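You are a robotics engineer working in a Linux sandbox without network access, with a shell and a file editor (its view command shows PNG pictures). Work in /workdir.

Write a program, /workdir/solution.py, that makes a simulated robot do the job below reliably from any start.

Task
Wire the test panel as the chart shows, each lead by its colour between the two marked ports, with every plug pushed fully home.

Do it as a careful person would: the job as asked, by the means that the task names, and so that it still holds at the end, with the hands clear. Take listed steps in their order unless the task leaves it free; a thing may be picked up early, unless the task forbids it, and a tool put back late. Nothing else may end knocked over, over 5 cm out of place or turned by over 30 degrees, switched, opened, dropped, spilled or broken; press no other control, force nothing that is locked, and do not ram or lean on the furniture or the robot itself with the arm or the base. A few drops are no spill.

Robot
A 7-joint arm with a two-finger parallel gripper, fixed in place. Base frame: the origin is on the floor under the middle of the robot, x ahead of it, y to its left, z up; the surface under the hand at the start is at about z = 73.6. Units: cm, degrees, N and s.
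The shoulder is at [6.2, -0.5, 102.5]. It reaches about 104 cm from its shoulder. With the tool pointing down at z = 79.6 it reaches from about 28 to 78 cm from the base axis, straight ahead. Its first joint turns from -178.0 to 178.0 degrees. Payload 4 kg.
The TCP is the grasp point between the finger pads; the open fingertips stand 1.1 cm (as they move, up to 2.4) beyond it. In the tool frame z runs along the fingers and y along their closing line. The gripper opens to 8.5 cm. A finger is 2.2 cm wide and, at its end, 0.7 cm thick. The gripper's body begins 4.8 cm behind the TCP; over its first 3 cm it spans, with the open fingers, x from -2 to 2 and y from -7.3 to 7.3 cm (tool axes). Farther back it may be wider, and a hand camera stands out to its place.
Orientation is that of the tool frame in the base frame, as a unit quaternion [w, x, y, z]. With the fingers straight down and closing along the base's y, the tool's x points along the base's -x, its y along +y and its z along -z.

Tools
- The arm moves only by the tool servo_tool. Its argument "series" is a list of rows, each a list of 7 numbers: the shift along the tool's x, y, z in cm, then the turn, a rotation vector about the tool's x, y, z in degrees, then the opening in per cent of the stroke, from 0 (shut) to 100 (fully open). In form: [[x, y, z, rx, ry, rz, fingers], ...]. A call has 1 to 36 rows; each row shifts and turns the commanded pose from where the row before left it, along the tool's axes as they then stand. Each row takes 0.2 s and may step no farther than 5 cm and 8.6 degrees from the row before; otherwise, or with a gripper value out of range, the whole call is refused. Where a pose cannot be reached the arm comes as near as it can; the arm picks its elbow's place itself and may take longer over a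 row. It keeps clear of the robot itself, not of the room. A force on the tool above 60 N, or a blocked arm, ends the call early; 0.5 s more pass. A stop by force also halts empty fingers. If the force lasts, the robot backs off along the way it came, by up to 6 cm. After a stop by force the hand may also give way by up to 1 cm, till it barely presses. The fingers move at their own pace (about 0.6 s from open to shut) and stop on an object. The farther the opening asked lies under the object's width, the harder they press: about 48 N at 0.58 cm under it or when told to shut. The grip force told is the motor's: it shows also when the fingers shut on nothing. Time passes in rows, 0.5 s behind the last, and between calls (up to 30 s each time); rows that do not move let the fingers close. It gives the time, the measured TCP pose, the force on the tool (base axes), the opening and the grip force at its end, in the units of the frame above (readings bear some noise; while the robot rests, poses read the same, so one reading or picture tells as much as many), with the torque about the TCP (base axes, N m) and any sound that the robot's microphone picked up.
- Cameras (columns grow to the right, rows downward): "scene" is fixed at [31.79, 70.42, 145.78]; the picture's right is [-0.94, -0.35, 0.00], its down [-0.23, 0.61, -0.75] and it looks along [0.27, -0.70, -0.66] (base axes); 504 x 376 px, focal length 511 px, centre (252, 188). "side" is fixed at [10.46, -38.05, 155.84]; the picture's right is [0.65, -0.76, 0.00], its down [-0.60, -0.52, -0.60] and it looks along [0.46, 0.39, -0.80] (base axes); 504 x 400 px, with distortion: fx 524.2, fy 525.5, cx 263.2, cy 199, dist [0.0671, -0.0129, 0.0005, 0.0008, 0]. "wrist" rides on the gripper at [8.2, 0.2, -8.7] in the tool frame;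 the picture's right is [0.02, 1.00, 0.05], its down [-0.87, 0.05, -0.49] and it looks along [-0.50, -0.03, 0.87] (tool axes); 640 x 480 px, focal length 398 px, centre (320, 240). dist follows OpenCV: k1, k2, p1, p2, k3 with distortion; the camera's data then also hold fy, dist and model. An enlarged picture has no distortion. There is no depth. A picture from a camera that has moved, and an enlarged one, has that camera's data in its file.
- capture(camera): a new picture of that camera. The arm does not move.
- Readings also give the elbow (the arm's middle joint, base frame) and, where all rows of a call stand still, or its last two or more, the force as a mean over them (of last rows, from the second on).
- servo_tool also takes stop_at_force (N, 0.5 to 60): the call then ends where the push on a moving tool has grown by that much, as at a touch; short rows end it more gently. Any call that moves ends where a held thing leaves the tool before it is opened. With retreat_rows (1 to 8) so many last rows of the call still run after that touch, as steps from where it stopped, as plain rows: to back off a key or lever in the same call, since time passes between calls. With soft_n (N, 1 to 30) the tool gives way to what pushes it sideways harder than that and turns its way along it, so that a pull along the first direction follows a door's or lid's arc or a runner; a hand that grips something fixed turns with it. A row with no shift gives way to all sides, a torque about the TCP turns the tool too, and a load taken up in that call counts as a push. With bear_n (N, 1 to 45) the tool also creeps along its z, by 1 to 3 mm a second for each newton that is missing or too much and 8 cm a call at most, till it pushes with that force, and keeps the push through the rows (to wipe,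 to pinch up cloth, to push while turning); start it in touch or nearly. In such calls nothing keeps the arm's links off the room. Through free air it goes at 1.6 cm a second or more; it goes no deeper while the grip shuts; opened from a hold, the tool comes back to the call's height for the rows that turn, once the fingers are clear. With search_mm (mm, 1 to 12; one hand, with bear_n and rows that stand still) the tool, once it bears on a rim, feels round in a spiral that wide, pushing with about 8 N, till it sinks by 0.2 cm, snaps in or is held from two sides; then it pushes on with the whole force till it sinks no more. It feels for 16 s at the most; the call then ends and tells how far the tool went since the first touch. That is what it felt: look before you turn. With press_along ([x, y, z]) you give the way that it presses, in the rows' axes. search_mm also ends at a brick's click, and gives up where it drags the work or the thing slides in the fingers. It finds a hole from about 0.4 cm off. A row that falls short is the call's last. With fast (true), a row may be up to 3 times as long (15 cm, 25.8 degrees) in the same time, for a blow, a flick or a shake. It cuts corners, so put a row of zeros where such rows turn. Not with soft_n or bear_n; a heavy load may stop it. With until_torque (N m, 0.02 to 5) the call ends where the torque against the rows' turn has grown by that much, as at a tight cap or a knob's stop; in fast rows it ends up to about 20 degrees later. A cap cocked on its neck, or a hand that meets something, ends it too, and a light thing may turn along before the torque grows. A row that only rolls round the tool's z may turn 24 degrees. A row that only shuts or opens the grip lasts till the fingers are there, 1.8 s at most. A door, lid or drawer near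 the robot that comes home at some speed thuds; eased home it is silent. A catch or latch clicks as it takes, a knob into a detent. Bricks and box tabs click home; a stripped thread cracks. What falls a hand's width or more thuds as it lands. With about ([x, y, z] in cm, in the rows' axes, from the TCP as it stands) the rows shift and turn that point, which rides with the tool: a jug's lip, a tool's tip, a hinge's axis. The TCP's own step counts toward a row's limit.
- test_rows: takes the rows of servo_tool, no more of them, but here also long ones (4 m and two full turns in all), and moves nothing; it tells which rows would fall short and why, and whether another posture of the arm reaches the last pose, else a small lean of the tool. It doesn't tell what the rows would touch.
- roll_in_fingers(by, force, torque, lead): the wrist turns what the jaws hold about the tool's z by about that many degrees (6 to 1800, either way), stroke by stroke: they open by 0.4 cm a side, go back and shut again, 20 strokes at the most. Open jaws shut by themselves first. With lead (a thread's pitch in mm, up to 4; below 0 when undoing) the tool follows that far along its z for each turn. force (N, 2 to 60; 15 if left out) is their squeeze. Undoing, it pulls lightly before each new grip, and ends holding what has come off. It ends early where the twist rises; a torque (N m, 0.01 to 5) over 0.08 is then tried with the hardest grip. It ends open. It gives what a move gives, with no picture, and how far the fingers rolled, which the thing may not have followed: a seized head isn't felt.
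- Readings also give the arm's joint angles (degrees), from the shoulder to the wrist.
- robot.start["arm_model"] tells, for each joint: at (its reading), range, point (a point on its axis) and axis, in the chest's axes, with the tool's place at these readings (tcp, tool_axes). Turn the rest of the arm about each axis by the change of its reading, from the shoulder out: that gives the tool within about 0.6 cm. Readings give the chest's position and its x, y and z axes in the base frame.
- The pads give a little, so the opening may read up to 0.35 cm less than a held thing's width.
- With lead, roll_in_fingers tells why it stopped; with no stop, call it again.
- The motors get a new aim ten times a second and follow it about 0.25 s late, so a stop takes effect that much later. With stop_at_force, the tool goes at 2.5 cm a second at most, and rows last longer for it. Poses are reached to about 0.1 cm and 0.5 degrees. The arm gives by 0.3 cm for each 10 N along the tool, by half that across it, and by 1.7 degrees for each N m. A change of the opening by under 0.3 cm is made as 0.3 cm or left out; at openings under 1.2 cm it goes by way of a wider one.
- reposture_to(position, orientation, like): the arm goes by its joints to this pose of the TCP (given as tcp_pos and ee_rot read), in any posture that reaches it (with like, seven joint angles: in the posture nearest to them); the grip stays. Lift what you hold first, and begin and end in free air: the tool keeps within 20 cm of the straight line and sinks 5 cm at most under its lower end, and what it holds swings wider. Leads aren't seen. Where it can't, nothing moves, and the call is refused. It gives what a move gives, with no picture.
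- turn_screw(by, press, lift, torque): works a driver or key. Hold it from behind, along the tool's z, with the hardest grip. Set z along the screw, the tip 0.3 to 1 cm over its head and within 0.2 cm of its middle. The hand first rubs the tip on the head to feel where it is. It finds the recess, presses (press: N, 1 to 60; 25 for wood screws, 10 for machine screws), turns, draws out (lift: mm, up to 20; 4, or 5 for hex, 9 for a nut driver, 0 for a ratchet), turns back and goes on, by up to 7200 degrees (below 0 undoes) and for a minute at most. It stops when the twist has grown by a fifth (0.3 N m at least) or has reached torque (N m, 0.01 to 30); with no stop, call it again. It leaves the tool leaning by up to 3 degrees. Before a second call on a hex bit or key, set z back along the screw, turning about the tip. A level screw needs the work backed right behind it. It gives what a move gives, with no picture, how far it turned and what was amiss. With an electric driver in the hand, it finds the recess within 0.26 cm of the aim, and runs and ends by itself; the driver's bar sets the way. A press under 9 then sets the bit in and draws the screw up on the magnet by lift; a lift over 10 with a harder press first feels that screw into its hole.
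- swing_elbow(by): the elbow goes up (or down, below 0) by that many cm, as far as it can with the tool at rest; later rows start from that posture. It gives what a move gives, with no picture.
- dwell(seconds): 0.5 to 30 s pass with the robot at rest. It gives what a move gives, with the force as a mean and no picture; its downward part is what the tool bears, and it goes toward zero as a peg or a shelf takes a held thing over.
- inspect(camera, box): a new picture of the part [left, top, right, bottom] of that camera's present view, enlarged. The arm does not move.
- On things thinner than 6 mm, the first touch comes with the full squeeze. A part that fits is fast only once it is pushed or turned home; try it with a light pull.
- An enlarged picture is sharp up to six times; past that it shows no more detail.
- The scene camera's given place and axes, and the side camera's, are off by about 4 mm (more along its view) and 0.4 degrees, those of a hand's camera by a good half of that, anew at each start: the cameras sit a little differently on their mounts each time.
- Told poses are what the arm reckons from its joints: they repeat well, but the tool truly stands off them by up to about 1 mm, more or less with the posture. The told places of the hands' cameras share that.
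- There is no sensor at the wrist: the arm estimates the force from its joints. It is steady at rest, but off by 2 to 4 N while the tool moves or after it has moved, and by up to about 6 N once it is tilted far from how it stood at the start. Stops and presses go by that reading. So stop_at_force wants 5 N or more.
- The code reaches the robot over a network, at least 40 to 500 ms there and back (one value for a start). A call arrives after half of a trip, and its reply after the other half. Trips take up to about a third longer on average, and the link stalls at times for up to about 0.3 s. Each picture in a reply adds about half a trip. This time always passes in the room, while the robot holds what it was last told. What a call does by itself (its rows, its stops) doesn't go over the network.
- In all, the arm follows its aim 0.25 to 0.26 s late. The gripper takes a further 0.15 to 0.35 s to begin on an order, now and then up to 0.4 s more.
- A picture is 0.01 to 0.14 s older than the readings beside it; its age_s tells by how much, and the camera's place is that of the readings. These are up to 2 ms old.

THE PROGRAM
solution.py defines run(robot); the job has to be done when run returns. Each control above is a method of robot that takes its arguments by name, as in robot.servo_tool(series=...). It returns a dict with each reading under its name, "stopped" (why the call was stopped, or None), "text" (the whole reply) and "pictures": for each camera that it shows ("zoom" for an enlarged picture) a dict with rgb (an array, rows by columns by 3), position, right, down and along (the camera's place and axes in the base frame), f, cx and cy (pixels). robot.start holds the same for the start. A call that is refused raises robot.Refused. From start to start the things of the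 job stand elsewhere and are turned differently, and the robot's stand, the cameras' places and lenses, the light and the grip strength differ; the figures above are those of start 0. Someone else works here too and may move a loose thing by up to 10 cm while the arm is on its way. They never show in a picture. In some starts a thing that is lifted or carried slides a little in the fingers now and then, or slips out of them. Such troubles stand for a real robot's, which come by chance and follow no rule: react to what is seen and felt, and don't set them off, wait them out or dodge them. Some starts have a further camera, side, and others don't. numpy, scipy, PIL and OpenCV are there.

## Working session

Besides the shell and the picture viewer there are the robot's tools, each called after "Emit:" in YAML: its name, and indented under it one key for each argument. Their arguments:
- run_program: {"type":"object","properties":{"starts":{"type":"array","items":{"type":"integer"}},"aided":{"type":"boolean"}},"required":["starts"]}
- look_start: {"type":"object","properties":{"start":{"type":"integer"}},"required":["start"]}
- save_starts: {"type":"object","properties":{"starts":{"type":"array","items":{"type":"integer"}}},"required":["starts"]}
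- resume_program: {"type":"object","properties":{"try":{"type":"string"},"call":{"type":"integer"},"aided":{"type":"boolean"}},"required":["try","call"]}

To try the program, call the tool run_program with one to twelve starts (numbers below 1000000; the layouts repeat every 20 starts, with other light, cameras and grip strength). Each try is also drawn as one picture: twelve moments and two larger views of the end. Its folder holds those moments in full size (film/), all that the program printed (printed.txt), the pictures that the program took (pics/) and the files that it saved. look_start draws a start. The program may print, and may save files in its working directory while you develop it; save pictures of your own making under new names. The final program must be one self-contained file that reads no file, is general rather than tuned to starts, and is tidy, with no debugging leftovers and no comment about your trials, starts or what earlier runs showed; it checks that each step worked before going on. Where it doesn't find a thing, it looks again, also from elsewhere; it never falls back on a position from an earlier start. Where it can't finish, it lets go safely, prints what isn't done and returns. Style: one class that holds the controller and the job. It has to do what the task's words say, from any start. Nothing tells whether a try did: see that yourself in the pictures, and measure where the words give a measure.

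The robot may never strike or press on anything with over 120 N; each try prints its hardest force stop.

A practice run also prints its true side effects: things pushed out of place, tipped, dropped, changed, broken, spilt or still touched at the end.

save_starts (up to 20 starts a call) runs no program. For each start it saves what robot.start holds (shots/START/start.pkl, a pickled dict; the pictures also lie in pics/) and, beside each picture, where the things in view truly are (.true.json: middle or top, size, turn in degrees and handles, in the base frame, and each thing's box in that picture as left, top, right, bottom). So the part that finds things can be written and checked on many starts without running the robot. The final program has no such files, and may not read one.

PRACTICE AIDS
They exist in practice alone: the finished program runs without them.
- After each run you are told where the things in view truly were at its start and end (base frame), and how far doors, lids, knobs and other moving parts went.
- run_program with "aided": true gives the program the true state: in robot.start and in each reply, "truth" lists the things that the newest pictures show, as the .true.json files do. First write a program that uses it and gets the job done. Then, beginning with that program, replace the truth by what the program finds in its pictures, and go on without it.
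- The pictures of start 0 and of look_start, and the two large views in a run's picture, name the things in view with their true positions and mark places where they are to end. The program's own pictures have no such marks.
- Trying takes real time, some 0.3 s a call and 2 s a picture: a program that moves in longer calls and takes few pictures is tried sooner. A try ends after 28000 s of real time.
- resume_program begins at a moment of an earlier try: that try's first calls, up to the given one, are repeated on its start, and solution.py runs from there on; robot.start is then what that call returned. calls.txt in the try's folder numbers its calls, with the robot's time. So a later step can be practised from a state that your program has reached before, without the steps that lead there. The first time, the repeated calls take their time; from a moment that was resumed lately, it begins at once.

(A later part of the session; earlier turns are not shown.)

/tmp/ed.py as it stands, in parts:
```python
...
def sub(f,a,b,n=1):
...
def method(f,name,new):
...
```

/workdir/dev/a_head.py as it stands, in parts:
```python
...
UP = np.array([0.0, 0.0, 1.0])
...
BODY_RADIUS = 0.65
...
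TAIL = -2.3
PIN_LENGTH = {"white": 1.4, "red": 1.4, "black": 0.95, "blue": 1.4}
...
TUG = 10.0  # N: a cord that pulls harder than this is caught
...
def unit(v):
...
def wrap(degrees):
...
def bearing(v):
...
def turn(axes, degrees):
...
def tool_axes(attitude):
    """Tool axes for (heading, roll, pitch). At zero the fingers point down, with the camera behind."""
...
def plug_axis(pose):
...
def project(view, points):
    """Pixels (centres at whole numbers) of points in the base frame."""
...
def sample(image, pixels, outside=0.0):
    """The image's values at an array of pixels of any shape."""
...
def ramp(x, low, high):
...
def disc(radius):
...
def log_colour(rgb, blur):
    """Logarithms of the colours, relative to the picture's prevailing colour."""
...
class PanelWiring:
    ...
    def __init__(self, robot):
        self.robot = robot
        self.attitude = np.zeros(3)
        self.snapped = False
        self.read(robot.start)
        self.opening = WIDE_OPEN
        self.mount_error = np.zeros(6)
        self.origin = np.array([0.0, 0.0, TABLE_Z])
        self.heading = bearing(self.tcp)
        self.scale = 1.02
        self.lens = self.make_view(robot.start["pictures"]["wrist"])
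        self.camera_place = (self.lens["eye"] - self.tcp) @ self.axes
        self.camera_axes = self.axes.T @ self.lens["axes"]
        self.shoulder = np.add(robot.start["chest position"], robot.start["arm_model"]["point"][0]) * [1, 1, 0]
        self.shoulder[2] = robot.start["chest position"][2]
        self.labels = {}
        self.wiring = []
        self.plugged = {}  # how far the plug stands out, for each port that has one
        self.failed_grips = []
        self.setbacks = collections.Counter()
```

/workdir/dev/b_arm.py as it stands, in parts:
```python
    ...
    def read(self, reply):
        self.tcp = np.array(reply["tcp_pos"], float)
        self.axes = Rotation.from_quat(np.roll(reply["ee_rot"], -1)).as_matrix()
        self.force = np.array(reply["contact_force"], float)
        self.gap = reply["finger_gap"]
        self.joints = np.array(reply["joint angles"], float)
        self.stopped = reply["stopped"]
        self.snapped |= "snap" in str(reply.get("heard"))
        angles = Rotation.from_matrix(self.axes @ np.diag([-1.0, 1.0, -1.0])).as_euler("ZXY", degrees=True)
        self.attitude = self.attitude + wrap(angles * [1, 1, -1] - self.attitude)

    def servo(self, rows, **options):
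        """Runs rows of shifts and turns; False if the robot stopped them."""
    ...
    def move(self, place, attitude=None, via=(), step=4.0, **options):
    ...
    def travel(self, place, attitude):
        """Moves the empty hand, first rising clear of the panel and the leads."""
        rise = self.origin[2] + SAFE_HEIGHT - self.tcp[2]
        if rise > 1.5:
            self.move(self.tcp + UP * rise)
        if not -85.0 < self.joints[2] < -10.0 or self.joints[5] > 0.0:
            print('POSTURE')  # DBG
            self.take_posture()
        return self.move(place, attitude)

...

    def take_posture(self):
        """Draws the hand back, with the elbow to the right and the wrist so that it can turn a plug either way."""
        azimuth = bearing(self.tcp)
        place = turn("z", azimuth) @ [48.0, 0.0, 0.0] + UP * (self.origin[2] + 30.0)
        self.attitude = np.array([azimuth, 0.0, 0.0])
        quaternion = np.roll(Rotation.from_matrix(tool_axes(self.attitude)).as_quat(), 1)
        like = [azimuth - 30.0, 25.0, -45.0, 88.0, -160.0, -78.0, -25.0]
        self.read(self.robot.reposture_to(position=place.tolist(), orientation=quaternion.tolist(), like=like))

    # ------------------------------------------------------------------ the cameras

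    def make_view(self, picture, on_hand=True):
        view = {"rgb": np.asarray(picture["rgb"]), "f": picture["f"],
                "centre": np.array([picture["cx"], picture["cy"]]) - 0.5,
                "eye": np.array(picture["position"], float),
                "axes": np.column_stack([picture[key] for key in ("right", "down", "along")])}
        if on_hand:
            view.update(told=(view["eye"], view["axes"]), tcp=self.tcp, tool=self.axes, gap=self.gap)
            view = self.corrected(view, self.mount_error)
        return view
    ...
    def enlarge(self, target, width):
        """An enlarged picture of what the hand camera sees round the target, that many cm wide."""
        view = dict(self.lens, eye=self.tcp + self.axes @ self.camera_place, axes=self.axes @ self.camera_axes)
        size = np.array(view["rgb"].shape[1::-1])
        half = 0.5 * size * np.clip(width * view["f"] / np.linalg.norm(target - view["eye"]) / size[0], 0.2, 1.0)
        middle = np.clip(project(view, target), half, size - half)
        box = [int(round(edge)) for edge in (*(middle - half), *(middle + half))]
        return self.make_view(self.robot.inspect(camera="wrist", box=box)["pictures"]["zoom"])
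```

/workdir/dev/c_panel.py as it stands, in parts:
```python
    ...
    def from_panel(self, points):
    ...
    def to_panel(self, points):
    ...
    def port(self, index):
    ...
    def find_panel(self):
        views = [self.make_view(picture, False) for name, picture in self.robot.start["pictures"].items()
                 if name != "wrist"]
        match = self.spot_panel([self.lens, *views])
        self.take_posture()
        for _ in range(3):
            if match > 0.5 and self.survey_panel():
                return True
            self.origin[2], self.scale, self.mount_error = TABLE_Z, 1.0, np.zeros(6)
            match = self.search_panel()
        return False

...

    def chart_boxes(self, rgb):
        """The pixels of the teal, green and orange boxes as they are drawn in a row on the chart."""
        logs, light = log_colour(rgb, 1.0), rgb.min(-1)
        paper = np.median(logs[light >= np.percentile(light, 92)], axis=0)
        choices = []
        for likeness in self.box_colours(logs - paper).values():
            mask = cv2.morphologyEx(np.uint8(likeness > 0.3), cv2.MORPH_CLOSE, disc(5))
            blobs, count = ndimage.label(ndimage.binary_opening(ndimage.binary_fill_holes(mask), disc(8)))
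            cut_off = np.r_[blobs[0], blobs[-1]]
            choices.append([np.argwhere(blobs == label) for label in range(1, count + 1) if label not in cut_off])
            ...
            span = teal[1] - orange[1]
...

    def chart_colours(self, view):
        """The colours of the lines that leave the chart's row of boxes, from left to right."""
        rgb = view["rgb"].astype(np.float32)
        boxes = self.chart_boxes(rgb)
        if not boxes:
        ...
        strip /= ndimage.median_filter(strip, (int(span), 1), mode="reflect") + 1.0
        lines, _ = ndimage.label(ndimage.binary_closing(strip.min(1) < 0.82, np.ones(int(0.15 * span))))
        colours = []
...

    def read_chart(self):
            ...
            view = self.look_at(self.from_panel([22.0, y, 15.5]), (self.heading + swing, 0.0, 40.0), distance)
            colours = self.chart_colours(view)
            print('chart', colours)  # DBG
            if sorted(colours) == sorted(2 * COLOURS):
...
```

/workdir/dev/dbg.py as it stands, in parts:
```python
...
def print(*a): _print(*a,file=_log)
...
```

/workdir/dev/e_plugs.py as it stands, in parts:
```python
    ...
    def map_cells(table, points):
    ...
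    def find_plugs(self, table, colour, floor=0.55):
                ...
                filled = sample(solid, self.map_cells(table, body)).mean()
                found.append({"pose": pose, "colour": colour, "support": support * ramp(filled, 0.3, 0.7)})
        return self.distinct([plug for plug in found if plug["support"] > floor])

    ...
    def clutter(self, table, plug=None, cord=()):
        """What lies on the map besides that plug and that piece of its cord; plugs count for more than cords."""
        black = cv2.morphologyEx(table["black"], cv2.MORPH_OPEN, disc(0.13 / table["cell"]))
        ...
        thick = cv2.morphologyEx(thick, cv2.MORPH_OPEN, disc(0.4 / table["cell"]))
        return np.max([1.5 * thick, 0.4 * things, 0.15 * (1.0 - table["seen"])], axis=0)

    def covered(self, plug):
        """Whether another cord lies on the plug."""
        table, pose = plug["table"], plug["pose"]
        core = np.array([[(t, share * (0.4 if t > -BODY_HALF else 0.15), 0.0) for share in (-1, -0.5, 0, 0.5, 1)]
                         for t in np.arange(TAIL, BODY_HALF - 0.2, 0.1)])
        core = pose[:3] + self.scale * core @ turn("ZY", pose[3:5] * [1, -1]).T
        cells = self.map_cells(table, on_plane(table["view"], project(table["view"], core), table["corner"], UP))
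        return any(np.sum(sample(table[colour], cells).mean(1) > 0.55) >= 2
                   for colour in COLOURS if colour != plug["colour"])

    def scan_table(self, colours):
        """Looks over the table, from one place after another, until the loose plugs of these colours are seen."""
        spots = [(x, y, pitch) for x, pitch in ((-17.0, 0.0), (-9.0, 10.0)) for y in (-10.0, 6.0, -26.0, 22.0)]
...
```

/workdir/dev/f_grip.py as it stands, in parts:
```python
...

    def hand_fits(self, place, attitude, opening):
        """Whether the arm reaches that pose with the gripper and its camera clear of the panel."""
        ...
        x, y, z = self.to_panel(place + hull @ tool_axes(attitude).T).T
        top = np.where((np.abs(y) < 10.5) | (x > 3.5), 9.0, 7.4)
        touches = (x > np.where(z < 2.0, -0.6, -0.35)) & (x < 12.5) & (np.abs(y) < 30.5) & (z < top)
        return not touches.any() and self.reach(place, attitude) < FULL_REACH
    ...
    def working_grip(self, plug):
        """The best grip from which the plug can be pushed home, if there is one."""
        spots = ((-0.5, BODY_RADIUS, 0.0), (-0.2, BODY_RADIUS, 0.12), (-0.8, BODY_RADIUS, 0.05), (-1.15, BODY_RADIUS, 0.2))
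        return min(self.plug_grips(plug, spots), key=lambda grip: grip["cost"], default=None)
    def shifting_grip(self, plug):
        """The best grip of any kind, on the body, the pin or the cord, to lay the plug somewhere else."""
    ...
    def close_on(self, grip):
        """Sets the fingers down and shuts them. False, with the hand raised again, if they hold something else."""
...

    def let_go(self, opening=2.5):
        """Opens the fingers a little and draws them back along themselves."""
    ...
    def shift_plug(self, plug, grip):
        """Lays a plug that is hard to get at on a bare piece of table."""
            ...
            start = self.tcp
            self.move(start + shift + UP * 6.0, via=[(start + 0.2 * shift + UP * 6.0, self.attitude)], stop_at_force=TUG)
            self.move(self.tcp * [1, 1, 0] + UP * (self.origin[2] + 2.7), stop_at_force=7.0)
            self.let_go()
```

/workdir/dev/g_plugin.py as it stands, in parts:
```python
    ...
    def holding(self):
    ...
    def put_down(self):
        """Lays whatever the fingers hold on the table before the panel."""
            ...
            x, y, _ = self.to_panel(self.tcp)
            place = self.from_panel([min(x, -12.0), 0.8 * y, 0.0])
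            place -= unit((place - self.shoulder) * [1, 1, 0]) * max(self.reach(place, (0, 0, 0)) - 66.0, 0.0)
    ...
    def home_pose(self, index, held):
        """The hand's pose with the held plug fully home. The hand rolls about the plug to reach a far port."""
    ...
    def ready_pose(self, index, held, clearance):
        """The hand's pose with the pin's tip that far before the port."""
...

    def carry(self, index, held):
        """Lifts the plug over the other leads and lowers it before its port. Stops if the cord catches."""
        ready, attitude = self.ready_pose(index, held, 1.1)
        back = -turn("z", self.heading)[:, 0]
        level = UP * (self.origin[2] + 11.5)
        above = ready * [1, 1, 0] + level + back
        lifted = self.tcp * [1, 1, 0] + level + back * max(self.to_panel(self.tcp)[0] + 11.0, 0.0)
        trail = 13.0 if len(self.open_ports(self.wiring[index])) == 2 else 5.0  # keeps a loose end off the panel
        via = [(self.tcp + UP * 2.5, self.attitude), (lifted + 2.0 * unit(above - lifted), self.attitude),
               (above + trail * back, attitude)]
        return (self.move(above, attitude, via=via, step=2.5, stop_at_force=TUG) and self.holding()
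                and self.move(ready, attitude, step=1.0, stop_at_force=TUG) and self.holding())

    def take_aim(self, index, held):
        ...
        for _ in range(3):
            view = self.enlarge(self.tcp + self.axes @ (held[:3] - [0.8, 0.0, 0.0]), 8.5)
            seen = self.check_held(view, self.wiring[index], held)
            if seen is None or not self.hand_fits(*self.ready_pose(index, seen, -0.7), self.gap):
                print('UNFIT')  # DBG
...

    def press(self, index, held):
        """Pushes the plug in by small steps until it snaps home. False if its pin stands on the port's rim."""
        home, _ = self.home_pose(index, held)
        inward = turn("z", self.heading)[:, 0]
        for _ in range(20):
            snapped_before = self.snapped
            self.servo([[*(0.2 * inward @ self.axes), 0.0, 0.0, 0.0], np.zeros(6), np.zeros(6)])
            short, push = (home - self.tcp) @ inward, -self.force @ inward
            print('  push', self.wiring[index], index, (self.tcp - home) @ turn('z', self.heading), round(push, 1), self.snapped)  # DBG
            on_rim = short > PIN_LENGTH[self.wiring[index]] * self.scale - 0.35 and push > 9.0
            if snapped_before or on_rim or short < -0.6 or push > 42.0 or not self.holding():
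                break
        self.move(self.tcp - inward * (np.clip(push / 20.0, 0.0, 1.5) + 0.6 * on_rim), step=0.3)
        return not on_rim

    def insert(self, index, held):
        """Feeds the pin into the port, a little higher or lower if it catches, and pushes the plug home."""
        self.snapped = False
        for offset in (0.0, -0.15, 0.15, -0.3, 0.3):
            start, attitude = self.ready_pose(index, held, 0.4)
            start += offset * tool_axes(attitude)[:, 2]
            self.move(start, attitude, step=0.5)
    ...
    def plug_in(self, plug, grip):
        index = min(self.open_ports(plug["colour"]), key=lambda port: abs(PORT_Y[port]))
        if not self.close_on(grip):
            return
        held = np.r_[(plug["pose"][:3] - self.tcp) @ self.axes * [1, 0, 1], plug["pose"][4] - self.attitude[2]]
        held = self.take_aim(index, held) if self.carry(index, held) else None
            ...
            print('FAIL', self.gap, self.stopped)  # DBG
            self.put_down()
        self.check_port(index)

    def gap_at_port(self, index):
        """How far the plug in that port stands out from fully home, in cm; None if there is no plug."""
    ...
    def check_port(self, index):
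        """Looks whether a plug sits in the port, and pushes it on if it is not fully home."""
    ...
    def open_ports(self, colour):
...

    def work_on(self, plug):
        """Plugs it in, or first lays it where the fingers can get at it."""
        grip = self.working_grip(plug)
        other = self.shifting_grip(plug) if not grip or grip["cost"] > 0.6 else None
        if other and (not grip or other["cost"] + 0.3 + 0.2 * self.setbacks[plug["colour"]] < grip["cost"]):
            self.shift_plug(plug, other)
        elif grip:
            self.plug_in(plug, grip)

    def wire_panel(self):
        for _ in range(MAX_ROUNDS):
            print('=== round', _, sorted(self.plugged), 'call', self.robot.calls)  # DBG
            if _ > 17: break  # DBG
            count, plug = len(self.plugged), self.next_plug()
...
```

View /workdir/v/m.jpg

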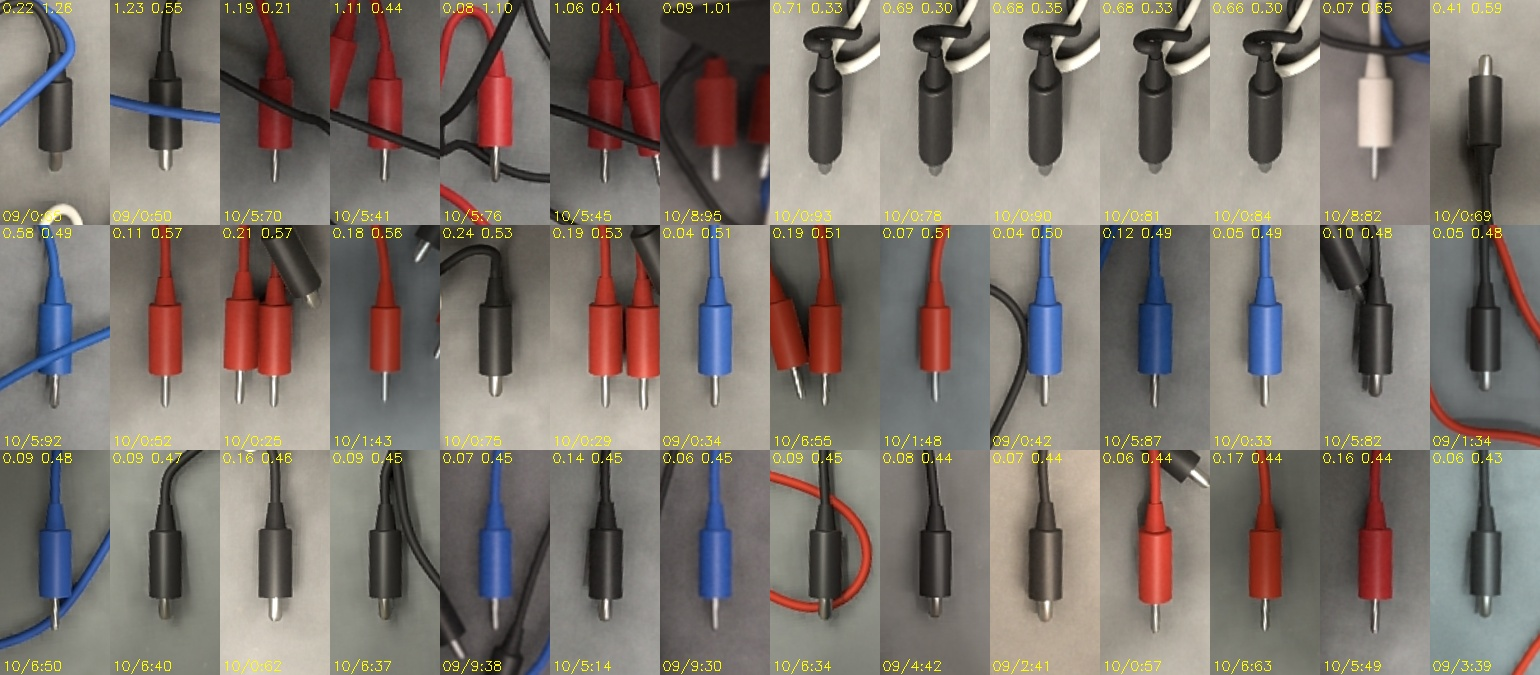

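```bash
cd /workdir && cat > /tmp/e.py <<'E'
from ed import *
# heading branch from the last joint
sub('b_arm.py','''        self.attitude = self.attitude + wrap(angles * [1, 1, -1] - self.attitude)
''','''        wound = bearing(self.tcp) + 1.1 * (self.joints[6] + 35.0)
        self.attitude = np.array([wound + wrap(angles[0] - wound), angles[1], -angles[2]])
''')
sub('a_head.py','        self.attitude = np.zeros(3)\n','')
method('b_arm.py','take_posture','''
    def take_posture(self):
        """Draws the hand back, with the elbow to the right and the wrist so that it can turn a plug either way."""
        azimuth = bearing(self.tcp)
        like = [azimuth - 30.0, 25.0, -45.0, 88.0, -160.0, -78.0, -25.0]
        for pitch, height in ((0, 30), (45, 40), (45, 40), (25, 36), (60, 48), (60, 48), (0, 38), (0, 30)):
            place = turn("z", azimuth) @ [48.0 + pitch / 4, 0.0, self.origin[2] + height]
            quaternion = np.roll(Rotation.from_matrix(tool_axes((azimuth, 0.0, pitch))).as_quat(), 1)
            try:
                self.read(self.robot.reposture_to(position=place.tolist(), orientation=quaternion.tolist(), like=like))
            except self.robot.Refused:
                print('REFUSED', pitch)  # DBG
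                self.move(place, (self.attitude[0] + wrap(azimuth - self.attitude[0]), 0.0, pitch))
            if self.well_postured():
                return

    def well_postured(self):
        return -85.0 < self.joints[2] < -10.0 and self.joints[4] < 0.0 and self.joints[5] < 0.0
''')
sub('b_arm.py','if not -85.0 < self.joints[2] < -10.0 or self.joints[5] > 0.0:','if not self.well_postured():')
method('e_plugs.py','covered','''
    def covered(self, plug):
        """Whether a cord lies on the plug, which breaks the even shading along its body or its tail."""
        view, pose = plug["table"]["view"], plug["pose"]
        for first, last, radius, limit in ((-1.0, 1.0, 0.35, 0.42), (TAIL, -1.0, 0.12, 0.63)):
            core = np.mgrid[first:last:0.05, -radius:radius:7j, 0:0:1j][..., 0].transpose(1, 2, 0)
            core = pose[:3] + self.scale * core @ turn("ZY", pose[3:5] * [1, -1]).T
            logs = np.log(sample(view["rgb"], project(view, core)) + 15.0)
            if np.ptp(ndimage.uniform_filter1d(logs, 4, axis=0), axis=0).max(-1).mean() > limit:
                return True
        return False
''')
sub('e_plugs.py','''                found.append({"pose": pose, "colour": colour, "support": support * ramp(filled, 0.3, 0.7)})
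''','''                ends = pose[:3] + np.linspace([1.6, -1.6], [3.4, -3.4], 10)[..., None] * plug_axis(pose)
                at_pin, at_cord = sample(solid, self.map_cells(table, ends)).mean(0)
                support *= ramp(filled, 0.3, 0.7) * (1.0 - 0.5 * ramp(at_pin - at_cord, -0.25, 0.25))
                found.append({"pose": pose, "colour": colour, "support": support})
''')
sub('e_plugs.py','''        return np.max([1.5 * thick, 0.4 * things, 0.15 * (1.0 - table["seen"])], axis=0)''','''        raised = sum(table[colour] for colour in {self.wiring[index] for index in self.plugged}) > 0.5
        return np.max([1.5 * thick, np.where(raised, 1.0, 0.45) * things, 0.15 * (1.0 - table["seen"])], axis=0)''')
sub('e_plugs.py','; plugs count for more than cords."""',', weighted by how high it may be."""')
sub('f_grip.py','((-0.5, BODY_RADIUS, 0.0), (-0.2, BODY_RADIUS, 0.12), (-0.8, BODY_RADIUS, 0.05), (-1.15, BODY_RADIUS, 0.2))','[(along, BODY_RADIUS, cost) for along, cost in ((-0.75, 0.0), (-1.0, 0.05), (-0.5, 0.1), (-1.25, 0.2))]')
sub('f_grip.py','def hand_fits(self, place, attitude, opening):','def hand_fits(self, place, attitude, opening, margin=0.35):')
sub('f_grip.py','(x > np.where(z < 2.0, -0.6, -0.35))','(x + margin > np.where(z < 2.0, -0.25, 0.0))')
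sub('f_grip.py','9.0, 7.4)','8.6, 7.1) + margin')
sub('g_plugin.py','self.hand_fits(*self.ready_pose(index, seen, -0.7), self.gap)','self.hand_fits(*self.home_pose(index, seen), self.gap, -0.25)')
sub('g_plugin.py','(held[:3] - [0.8, 0.0, 0.0]), 8.5)','(held[:3] - [1.1, 0.0, 0.0]), 10.0)')
method('g_plugin.py','carry','''
    def carry(self, index, held):
        """Lifts the plug over the other leads and lowers it before its port. Stops if the cord catches."""
        ready, attitude = self.ready_pose(index, held, 1.1)
        back = -turn("z", self.heading)[:, 0]
        level = UP * (self.origin[2] + 12.5)
        above = ready * [1, 1, 0] + level + back
        lifted = self.tcp * [1, 1, 0] + level + back * max(self.to_panel(self.tcp)[0] + 11.0, 0.0)
        trail = 13.0 if len(self.open_ports(self.wiring[index])) == 2 else 5.0  # keeps a loose end off the panel
        legs = [(self.tcp + UP * 2.5, self.attitude), (lifted + 2.5 * unit(above - lifted), self.attitude),
                (above + trail * back, attitude), (above, attitude), (ready, attitude)]
        return all(self.pull(*leg) and self.holding() for leg in legs)
''')
sub('f_grip.py','''    def let_go(''','''    def pull(self, place, attitude):
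        """Moves with a lead in the hand. If its cord catches, gives it slack again and returns False."""
        start = self.tcp
        for _ in range(2):
            if self.move(place, attitude, step=1.5, stop_at_force=TUG):
                return True
            if self.gap < 0.03:
                return False
            self.move(self.tcp + (start - self.tcp) * 3.0 / max(np.linalg.norm(start - self.tcp), 3.0), step=1.0)
        return False

    def let_go(''')
sub('f_grip.py','''            self.move(start + shift + UP * 6.0, via=[(start + 0.2 * shift + UP * 6.0, self.attitude)], stop_at_force=TUG)
''','''            if self.pull(start + 0.2 * shift + UP * 6.0, self.attitude):
                self.pull(start + shift + UP * 6.0, self.attitude)
''')
sub('g_plugin.py','''            place = self.from_panel([min(x, -12.0), 0.8 * y, 0.0])''','''            place = self.from_panel([min(x, -12.0), min(y, 18.0), 0.0])''')
# press with a wiggle
method('g_plugin.py','press','''
    def press(self, index, held):
        """Pushes the plug in by small steps, wiggling it when it is tight, until it snaps home.

        False if its pin stands on the port's rim.
        """
        home, _ = self.home_pose(index, held)
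        inward, left, _ = turn("z", self.heading).T
        wiggle = np.diff([0 * UP, UP, UP, left, left, -UP, -UP, -left, -left, 0 * UP], axis=0)
        push = 0.0
        for _ in range(22):
            shifts = [0.15 * inward, *(0.15 * wiggle if push > 9.0 else []), 0 * UP, 0 * UP]
            self.servo(np.pad(shifts @ self.axes, ((0, 0), (0, 3))))
            short, push = (home - self.tcp) @ inward, -self.force @ inward
            print('  push', self.wiring[index], index, np.r_[(self.tcp - home) @ turn('z', self.heading), (self.force @ turn('z', self.heading))[1:]], round(push, 1), self.snapped)  # DBG
            on_rim = short > PIN_LENGTH[self.wiring[index]] * self.scale - 0.35 and push > 11.5
            if (self.snapped and (push > 7.0 or short < -0.2)) or on_rim or short < -0.6 or push > 42.0 or not self.holding():
                break
        self.move(self.tcp - inward * (np.clip(push / 20.0, 0.0, 1.5) + 0.6 * on_rim), step=0.3)
        return not on_rim
''')
method('g_plugin.py','work_on','''
    def work_on(self, plug):
        """Plugs it in, or first lays it where the fingers can get at it."""
        grip = self.working_grip(plug)
        if not grip or grip["cost"] > 0.55 + 0.35 * self.shifts:
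            other = self.shifting_grip(plug)
            if other and (not grip or other["cost"] + 0.1 + 0.2 * self.shifts < grip["cost"]):
                self.shift_plug(plug, other)
                self.shifts += 1
                return
        if grip:
            self.shifts = 0 if self.plug_in(plug, grip) else -1
''')
sub('g_plugin.py','''        if not self.close_on(grip):
            return
''','''        if not self.close_on(grip):
            return False
''')
sub('g_plugin.py','''            self.put_down()
        self.check_port(index)
''','''            self.put_down()
        self.check_port(index)
        return index in self.plugged
''')
sub('a_head.py','        self.failed_grips = []\n','        self.failed_grips = []\n        self.shifts = 0\n')
# chart by zoom
sub('b_arm.py','''        size = np.array(view["rgb"].shape[1::-1])
        half = 0.5 * size * np.clip(width * view["f"] / np.linalg.norm(target - view["eye"]) / size[0], 0.2, 1.0)
        middle = np.clip(project(view, target), half, size - half)
''','''        return self.zoom(project(view, target), width * view["f"] / np.linalg.norm(target - view["eye"]))

    def zoom(self, pixel, width):
        size = np.array(self.lens["rgb"].shape[1::-1])
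        half = 0.5 * size * np.clip(width / size[0], 0.2, 1.0)
        middle = np.clip(pixel, half, size - half)
''')
sub('c_panel.py','def chart_boxes(self, rgb):','def chart_boxes(self, view):')
sub('c_panel.py','logs, light = log_colour(rgb, 1.0), rgb.min(-1)','logs, light = log_colour(view["rgb"], 1.0), view["rgb"].min(-1)')
sub('c_panel.py','disc(5))','disc(view["f"] / 80))')
sub('c_panel.py','disc(8)))','disc(view["f"] / 55)))')
sub('c_panel.py','boxes = self.chart_boxes(rgb)','boxes = self.chart_boxes(view)')
sub('c_panel.py','strip.min(1) < 0.82','strip.min(1) < 0.87')
sub('c_panel.py','''            colours = self.chart_colours(view)
''','''            boxes = self.chart_boxes(view)
            if not boxes:
                continue
            teal, _, orange = (box.mean(0)[::-1] for box in boxes)
            colours = self.chart_colours(self.zoom(teal, 2.7 * np.linalg.norm(teal - orange)))
''')
E
./py /tmp/e.py; ./py dev/charts.py 008 009 010; ./mk full
```

```text
runs/010_start8 14 ['black', 'white', 'black', 'blue', 'red', 'red', 'blue']
runs/010_start8 15 []
26 views
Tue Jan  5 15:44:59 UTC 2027
```

Emit:
run_program:
  starts: [0,1,5,7,8,11]
  aided: true

```text
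start 0: the program ran to its end; ended at 688 s after 361 calls; force stops 0; side effects: none; picture: runs/011_start0/film.png
truly, at the start (base frame, cm): black patch lead middle [57.7, -6.9, 74.1]; black patch plug middle [51.7, 5.2, 74.3], turned 11.0 degrees; black patch plug middle [58.7, 5.1, 74.3], turned -21.0 degrees; white patch lead middle [54.5, -16.1, 74.0]; white patch plug middle [52.7, -6.0, 74.3], turned -166.0 degrees; white patch plug middle [61.5, -8.7, 74.3], turned 146.0 degrees; red patch lead middle [55.2, 14.8, 74.0]; red patch plug middle [46.7, 20.1, 74.3], turned -132.0 degrees; red patch plug middle [49.2, 21.6, 74.3], turned -130.0 degrees; blue patch lead middle [38.2, -9.6, 73.9]; blue patch plug middle [36.1, 6.1, 74.3], turned 171.0 degrees; blue patch plug middle [45.9, 1.9, 74.3], turned 173.0 degrees; test panel middle [74.6, 11.2, 78.1], turned -96.0 degrees; wiring chart middle [92.4, 5.3, 86.0], turned -100.0 degrees
truly, at the end (base frame, cm): black patch lead middle [57.2, 14.0, 74.8]; black patch plug middle [67.5, 14.4, 77.8], turned -96.0 degrees; black patch plug middle [66.4, 12.8, 74.3], turned -70.0 degrees; white patch lead middle [61.9, 22.1, 75.9]; white patch plug middle [68.1, 19.1, 77.8], turned 83.0 degrees; white patch plug middle [69.1, 28.6, 77.8], turned 84.0 degrees; red patch lead middle [59.2, 0.2, 76.9]; red patch plug middle [66.7, 4.8, 77.8], turned 84.0 degrees; red patch plug middle [65.7, -4.7, 77.8], turned 84.0 degrees; blue patch lead middle [57.0, -5.7, 76.1]; blue patch plug middle [64.8, -14.1, 77.8], turned 84.0 degrees; blue patch plug middle [67.2, 9.5, 77.8], turned 84.0 degrees; test panel middle [74.7, 11.2, 78.1], turned -96.0 degrees

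start 1: the program ran to its end; ended at 881 s after 398 calls; force stops 0; side effects: none; picture: runs/011_start1/film.png
truly, at the start (base frame, cm): black patch lead middle [50.5, 14.7, 75.3]; black patch plug middle [45.4, 27.3, 75.5], turned -168.0 degrees; black patch plug middle [49.7, 28.4, 75.7], turned -160.0 degrees; white patch lead middle [61.8, 6.9, 75.2]; white patch plug middle [55.4, 14.0, 75.5], turned -150.0 degrees; white patch plug middle [59.0, 15.9, 75.6], turned -157.0 degrees; red patch lead middle [48.1, 26.2, 75.2]; red patch plug middle [41.4, 28.5, 75.5], turned -133.0 degrees; red patch plug middle [39.9, 31.3, 75.5], turned 51.0 degrees; blue patch lead middle [41.2, 1.4, 75.2]; blue patch plug middle [31.9, 9.6, 75.5], turned -150.0 degrees; blue patch plug middle [31.9, 13.2, 75.5], turned -135.0 degrees; test panel middle [64.9, 39.9, 79.0], turned -79.0 degrees; wiring chart middle [84.7, 42.0, 87.9], turned -79.0 degrees
truly, at the end (base frame, cm): black patch lead middle [50.8, 45.8, 77.3]; black patch plug middle [58.1, 41.0, 78.7], turned 55.0 degrees; black patch plug middle [54.2, 62.4, 78.7], turned -79.0 degrees; white patch lead middle [48.7, 47.9, 77.5]; white patch plug middle [57.6, 45.4, 78.7], turned 100.0 degrees; white patch plug middle [56.0, 54.0, 78.7], turned 100.0 degrees; red patch lead middle [53.9, 25.9, 77.8]; red patch plug middle [59.9, 32.3, 78.7], turned 98.0 degrees; red patch plug middle [61.5, 23.7, 78.7], turned 100.0 degrees; blue patch lead middle [54.7, 22.4, 76.8]; blue patch plug middle [59.2, 36.7, 78.7], turned 100.0 degrees; blue patch plug middle [63.0, 15.2, 78.7], turned 100.0 degrees; test panel middle [65.3, 40.1, 79.0], turned -80.0 degrees

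start 5: the program ran to its end; ended at 756 s after 356 calls; force stops 0; side effects: none; picture: runs/011_start5/film.png
truly, at the start (base frame, cm): black patch lead middle [45.4, -16.3, 73.5]; black patch plug middle [44.5, -4.6, 73.8], turned -172.0 degrees; black patch plug middle [51.5, -1.9, 73.8], turned 166.0 degrees; white patch lead middle [49.8, -21.7, 73.5]; white patch plug middle [51.6, -11.7, 73.8], turned 154.0 degrees; white patch plug middle [54.6, -13.9, 73.8], turned 154.0 degrees; red patch lead middle [53.1, 3.0, 73.6]; red patch plug middle [46.6, 7.7, 73.8], turned -141.0 degrees; red patch plug middle [43.9, 6.7, 73.8], turned -123.0 degrees; blue patch lead middle [34.4, -9.9, 73.5]; blue patch plug middle [32.6, 1.3, 73.8], turned -154.0 degrees; blue patch plug middle [39.1, 4.2, 73.8], turned 127.0 degrees; test panel middle [72.1, 7.8, 77.6], turned -99.0 degrees; wiring chart middle [88.3, 3.7, 87.2], turned -99.0 degrees
truly, at the end (base frame, cm): black patch lead middle [59.4, 24.9, 74.6]; black patch plug middle [66.7, 11.7, 77.3], turned 72.0 degrees; black patch plug middle [71.7, 35.1, 77.3], turned 77.0 degrees; white patch lead middle [61.7, 23.7, 75.9]; white patch plug middle [70.0, 25.8, 77.3], turned -102.0 degrees; white patch plug middle [68.0, 16.3, 77.3], turned 79.0 degrees; red patch lead middle [59.7, -2.7, 75.5]; red patch plug middle [63.1, -7.3, 77.3], turned 78.0 degrees; red patch plug middle [65.1, 2.1, 77.3], turned 78.0 degrees; blue patch lead middle [54.8, -6.6, 75.3]; blue patch plug middle [61.1, -16.6, 77.3], turned 78.0 degrees; blue patch plug middle [66.1, 6.8, 77.3], turned 77.0 degrees; test panel middle [73.7, 7.7, 77.6], turned -102.0 degrees

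start 7: the program ran to its end; ended at 550 s after 286 calls; force stops 0; side effects: none; picture: runs/011_start7/film.png
truly, at the start (base frame, cm): black patch lead middle [53.5, -7.5, 73.8]; black patch plug middle [48.5, 7.9, 74.1], turned -165.0 degrees; black patch plug middle [54.9, 3.4, 74.1], turned -156.0 degrees; white patch lead middle [63.3, -11.5, 74.2]; white patch plug middle [63.8, -7.0, 74.1], turned 134.0 degrees; white patch plug middle [68.7, -0.2, 74.1], turned 159.0 degrees; red patch lead middle [52.6, 25.3, 74.2]; red patch plug middle [47.3, 16.9, 74.1], turned -52.0 degrees; red patch plug middle [44.8, 20.2, 74.1], turned -53.0 degrees; blue patch lead middle [45.8, -8.2, 73.8]; blue patch plug middle [39.5, 4.1, 74.1], turned 138.0 degrees; blue patch plug middle [43.6, 1.4, 74.1], turned -107.0 degrees; test panel middle [75.1, 20.9, 78.0], turned -82.0 degrees
truly, at the end (base frame, cm): black patch lead middle [53.6, 32.9, 75.0]; black patch plug middle [64.0, 46.1, 77.7], turned 96.0 degrees; black patch plug middle [67.2, 22.3, 77.7], turned 96.0 degrees; white patch lead middle [59.6, 29.1, 76.4]; white patch plug middle [66.9, 27.2, 77.7], turned 97.0 degrees; white patch plug middle [65.5, 36.7, 77.7], turned 98.0 degrees; red patch lead middle [63.0, 5.3, 76.4]; red patch plug middle [68.8, 12.7, 77.7], turned 98.0 degrees; red patch plug middle [70.2, 3.2, 77.7], turned 98.0 degrees; blue patch lead middle [63.7, -0.2, 74.9]; blue patch plug middle [71.5, -6.3, 77.7], turned 122.0 degrees; blue patch plug middle [68.1, 17.5, 77.7], turned 97.0 degrees; test panel middle [75.1, 20.9, 78.0], turned -82.0 degrees

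start 8: the program ran to its end; ended at 1135 s after 612 calls; force stops 0; side effects: none; picture: runs/011_start8/film.png
truly, at the start (base frame, cm): black patch lead middle [56.6, -35.4, 73.5]; black patch plug middle [50.2, -22.8, 73.7], turned -43.0 degrees; black patch plug middle [62.1, -23.6, 73.7], turned -135.0 degrees; white patch lead middle [57.9, -15.1, 73.5]; white patch plug middle [53.0, -6.6, 73.7], turned -166.0 degrees; white patch plug middle [57.1, -5.6, 73.7], turned -168.0 degrees; red patch lead middle [59.9, 3.9, 73.4]; red patch plug middle [50.4, 2.6, 73.7], turned -94.0 degrees; red patch plug middle [50.7, 4.2, 73.7], turned -88.0 degrees; blue patch lead middle [41.7, -24.5, 73.4]; blue patch plug middle [43.1, -13.6, 73.7], turned 180.0 degrees; blue patch plug middle [43.2, -9.3, 73.7], turned -166.0 degrees
truly, at the end (base frame, cm): black patch lead middle [66.5, 15.6, 74.3]; black patch plug middle [79.3, 26.9, 77.2], turned 83.0 degrees; black patch plug middle [77.2, 3.5, 77.2], turned 79.0 degrees; white patch lead middle [69.4, 12.8, 75.3]; white patch plug middle [78.7, 17.6, 77.2], turned -95.0 degrees; white patch plug middle [77.8, 8.2, 77.2], turned 84.0 degrees; red patch lead middle [46.3, -2.4, 74.1]; red patch plug middle [52.0, -5.7, 73.9], turned 108.0 degrees; red patch plug middle [51.6, -7.8, 73.7], turned 74.0 degrees; blue patch lead middle [63.8, -10.4, 74.4]; blue patch plug middle [77.0, -1.3, 77.2], turned 85.0 degrees; blue patch plug middle [74.5, -24.7, 77.2], turned 84.0 degrees; test panel middle [84.4, 0.4, 77.5], turned -95.0 degrees

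start 11: the program ran to its end; ended at 636 s after 334 calls; force stops 0; side effects: none; picture: runs/011_start11/film.png
truly, at the start (base frame, cm): black patch lead middle [23.7, -44.9, 74.0]; black patch plug middle [36.8, -41.1, 74.3], turned 98.0 degrees; black patch plug middle [37.5, -45.1, 74.3], turned 98.0 degrees; white patch lead middle [24.1, -54.4, 74.1]; white patch plug middle [26.9, -45.1, 74.3], turned 158.0 degrees; white patch plug middle [31.0, -47.7, 74.4], turned 143.0 degrees; red patch lead middle [41.4, -38.3, 74.4]; red patch plug middle [33.5, -34.2, 74.3], turned -10.0 degrees; red patch plug middle [42.9, -27.0, 74.3], turned 176.0 degrees; blue patch lead middle [19.4, -43.1, 74.0]; blue patch plug middle [29.3, -32.2, 74.3], turned 105.0 degrees; blue patch plug middle [31.1, -37.3, 74.3], turned 140.0 degrees; test panel middle [50.4, -54.8, 77.9], turned -150.0 degrees
truly, at the end (base frame, cm): black patch lead middle [51.3, -41.4, 75.8]; black patch plug middle [50.5, -50.1, 77.5], turned 13.0 degrees; black patch plug middle [70.6, -39.9, 77.6], turned 25.0 degrees; white patch lead middle [53.3, -40.2, 75.6]; white patch plug middle [62.9, -44.2, 77.6], turned 27.0 degrees; white patch plug middle [54.8, -48.3, 77.6], turned 26.0 degrees; red patch lead middle [37.7, -50.2, 76.0]; red patch plug middle [42.6, -54.4, 77.6], turned 25.0 degrees; red patch plug middle [34.6, -58.5, 77.6], turned -154.0 degrees; blue patch lead middle [29.6, -54.3, 75.2]; blue patch plug middle [26.6, -62.5, 77.6], turned 24.0 degrees; blue patch plug middle [46.6, -52.3, 77.6], turned 26.0 degrees; test panel middle [51.8, -57.5, 77.9], turned -153.0 degrees
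```

```bash
cd /workdir && cat > br <<'E'
#!/bin/sh
python3 dev/brief.py "$@" | sed 's/stopped in row \([0-9]*\): the force[ a-z]*/row\1 /g; s/ Not done: no [a-z]* plug is fully home in p\?//g; s/ end-\?0\.[01] snap//g; s/ G(0\.0,-\?0\.[01])//g'
E
chmod +x br; ./br runs/011_*
```

```text
##### runs/011_start0
 survey 40 0.025 chart8
r0 c20 v13: s8 ex-white P(2 n6 max10) gap2=0.04/0.99
r1 c52 v19: s1 ex-white shift [-1.  5.] 2
r2 c68 v22: s1 ex-white G(0.2,0.0) P(1 n10 max12) gap1=0.04/1.0
r3 c105 v27: s6 ex-blue P(4 n11 max11) ok4
r4 c140 v32: s1 POSTURE OOR ex-blue P(7 n7 max12) ok7
r5 c188 v45: s4 ex-red shift [ -2. -13.] 8 covered G(0.4,0.0)
r6 c204 v48: s4 ex-red P(5 n6 max10) gap5=0.03/0.99
r7 c235 v53: s1 ex-red shift [ 3. -8.] 5 covered G(0.2,-0.0)
r8 c253 v57: s1 ex-red G(0.5,0.0) P(6 n4 max11) gap6=0.06/1.0
r9 c281 v62: s2 ex-black P(3 n5 max12) ok3
r10 c310 v67: s1 ex-black
r11 c316 v70: s1 ex-black
r12 c322 v73: s1 ex-black
r13 c328 v76: s1 ex-black
r14 c334 v79: s1 ex-black
r15 c340 v82: s1 ex-black
r16 c346 v85: s1 ex-black
r17 c352 v88: s1 ex-black
r18 c358 v91: END [1, 2, 3, 4, 5, 6, 7]real 844.2096288204193
##### runs/011_start1
 survey 43 0.021 chart8
r0 c20 v13: s8 ex-white G(0.1,-0.0) P(2 n6 max10) gap2=0.07/1.0
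r1 c53 v19: s1 ex-white shift [-3.  4.] 4 G(0.4,0.0)
r2 c69 v22: s1 ex-white G(0.4,-0.0) NOPORT25 FAIL 1.26 None gap1=0.18/0.12
r3 c93 v27: s1 ex-white shift [-2.  5.] 1 G(0.4,0.0)
r4 c111 v31: s1 ex-white P(1 n9 max9) ok1
r5 c144 v36: s6 ex-red G(0.0,0.4)
r6 c158 v40: POSTURE s6 ex-black G(0.1,0.0) P(3 n7 max11) ok3
r7 c192 v46: s1 ex-black shift [-4. -9.] 2 G(1.3,0.1)
r8 c210 v50: s1 ex-black G(0.1,-0.0) P(0 n8 max11 end0.2 snap) gap0=-0.06/0.59
r9 c242 v55: s4 ex-red G(0.1,-0.0) P(5 n4 max11) gap5=0.05/1.0
r10 c270 v60: s1 ex-red P(6 n7 max12) ok6
r11 c301 v65: s2 ex-blue P(4 n5 max11 end0.2 snap) ok4
r12 c330 v70: s1 ex-blue G(0.1,-0.0) P(7 n4 max11) gap7=0.04/1.0 gap0=-0.04/0.55 ok1 gap2=0.10/1.0 P(2 n11 max18 end0.6 NO) T! T(0.4,0.2,-0.8) ok2 ok3 ok4 gap5=0.06/1.0 ok6 gap7=0.04/1.0 END [0, 1, 2, 3, 4, 5, 6, 7] real 1058.7388715744019
##### runs/011_start11
 survey 40 0.018 chart8
r0 c20 v13: s8 ex-white P(2 n6 max11) ok2
r1 c50 v18: s1 ex-white G(0.2,0.2) P(1 n5 max11) ok1
r2 c79 v23: s6 ex-black P(3 n7 max11) gap3=0.06/0.96
r3 c111 v28: s1 ex-black G(0.1,0.1) P(0 n6 max10) gap0=0.08/0.85
r4 c141 v33: s4 ex-blue G(0.1,0.1) P(4 n4 max10) ok4
r5 c170 v38: s1 ex-blue P(7 n6 max10) ok7
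r6 c200 v43: s2 ex-red G(0.1,-0.0) P(5 n8 max30 end0.2 snap) ok5
r7 c232 v48: s1 ex-red shift [-2. -7.] 3 covered G(0.5,0.1)
r8 c248 v51: s1 ex-red G(0.1,0.1) P(6 n5 max9) ok6 T(0.2,0.1,0.1) gap0=0.08/0.78 ok1 ok2 gap3=0.12/0.92 P(3 n22 max37 end3.1 NO) T! T! T! T(1.7,-2.5,-2.8) gap3=0.08/0.99 ok4 ok5 ok6 ok7 END [0, 1, 2, 3, 4, 5, 6, 7] real 813.3193323612213
##### runs/011_start5
 survey 41 0.020 chart8
r0 c20 v13: s8 ex-black P(3 n9 max13) ok3
r1 c53 v18: s1 ex-black P(0 n10 max15) ok0
r2 c87 v23: s6 ex-white G(0.1,0.0) P(2 n10 max16) gap2=0.07/1.0
r3 c121 v28: s1 ex-white G(0.1,0.2) P(1 n11 max14) ok1
r4 c156 v33: s4 ex-red shift [4. 3.] 2 G(0.1,-0.0)
r5 c172 v36: s4 ex-red P(5 n8 max14) ok5
r6 c204 v41: s1 ex-red P(6 n11 max13) ok6
r7 c239 v46: s2 ex-blue P(4 n13 max15) ok4
r8 c277 v51: s1 OOR ex-blue P(7 n11 max16) ok7 ok0 ok1 gap2=0.10/1.0 P(2 n15 max30 end1.9 NO) T! T(1.5,0.2,-2.4) ok2 gap3=0.04/0.92 ok4 ok5 ok6 ok7 END [0, 1, 2, 3, 4, 5, 6, 7] real 849.7146875858307
##### runs/011_start7
 REFUSED 0 survey 40 0.022 chart8
r0 c22 v13: s8 ex-white P(2 n7 max10) ok2
r1 c56 v19: s1 ex-white P(1 n5 max8) gap1=0.03/1.0
r2 c85 v24: s6 ex-red G(0.2,0.1) P(5 n4 max10) ok5
r3 c113 v29: s1 ex-red P(6 n5 max10) ok6
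r4 c142 v34: s4 ex-black P(3 n6 max10) gap3=0.05/0.97
r5 c172 v39: s1 ex-black P(0 n8 max10) gap0=-0.02/0.72
r6 c207 v44: s2 ex-blue P(4 n5 max8) gap4=0.06/0.99
r7 c237 v49: s1 ex-blue P(7 n6 max10) ok7 gap0=-0.02/0.73 gap1=0.06/1.0 ok2 gap3=0.07/0.91 gap4=0.07/0.99 ok5 ok6 ok7 END [0, 1, 2, 3, 4, 5, 6, 7] real 639.6643953323364
##### runs/011_start8
 survey 42 0.040 chart8
r0 c20 v13: s8 ex-white P(2 n6 max11) gap2=0.05/1.0
r1 c54 v20: s1 ex-white G(0.1,0.0) P(1 n4 max10) gap1=0.07/1.0
r2 c82 v25: s6 ex-black P(3 n9 max12) ok3
r3 c119 v32: s1 ex-black P(0 n6 max9) T(-0.0,0.2,-0.0) gap0=0.05/0.59
r4 c149 v37: s4 ex-blue SLID42 [  0.3  -0.   -0.4 -10.3] H42(-0.3,-0.1,0.4,-9) H43(-0.4,-0.1,0.3,-9) P(4 n41 max14 end0.8 NO) gap4=0.75/0.18
r5 c233 v45: s4 ex-blue shift [ -7. -11.] 2 G(0.3,-0.1)
r6 c251 v49: s3 ex-blue P(4 n12 max11 end0.7 NO) T! T(0.9,-0.2,0.9) gap4=0.22/1.0 P(4 n8 max12 end0.5 snap) T! T(0.6,-0.1,0.5) gap4=0.13/0.99 P(4 n9 max12 end0.8 NO) T! T(0.7,-0.1,0.7) ok4
r7 c328 v58: s1 ex-blue P(7 n10 max10 end0.6 NO) T! T(0.4,-0.2,1.2) gap7=0.38/1.0 P(7 n10 max8 end0.8 NO) T! T(0.6,-0.2,1.1) gap7=0.33/1.0 P(7 n8 max9 end0.7 NO) T! T(0.5,-0.2,0.9) gap7=0.29/1.0
r8 c401 v65: s2 ex-red shift [5. 0.] 4 G(0.3,0.0)
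r9 c417 v68: s2 ex-red G(0.3,-0.0) UNFIT FAIL 1.32 None gap5=1.60/0.11
r10 c441 v73: s2 ex-red UNFIT FAIL 1.32 None gap5=1.59/0.1
r11 c465 v78: s2 ex-red UNFIT FAIL 1.32 None gap5=1.60/0.1
r12 c489 v83: s2 ex-red shift [-7. -5.] 2
r13 c505 v86: s2 ex-red UNFIT FAIL 1.32 None gap5=1.57/0.11
r14 c529 v91: s2 ex-red shift [-5. -2.] 2
r15 c545 v94: s2 ex-red UNFIT FAIL 1.32 None gap5=1.58/0.11
r16 c569 v99: s2 ex-red shift [-9. -1.] 2
r17 c589 v104: s2 ex-red shift [-9. -1.] 10 G(0.5,0.0)
r18 c609 v109: END [0, 1, 2, 3, 4, 7] real 1415.8460943698883
```

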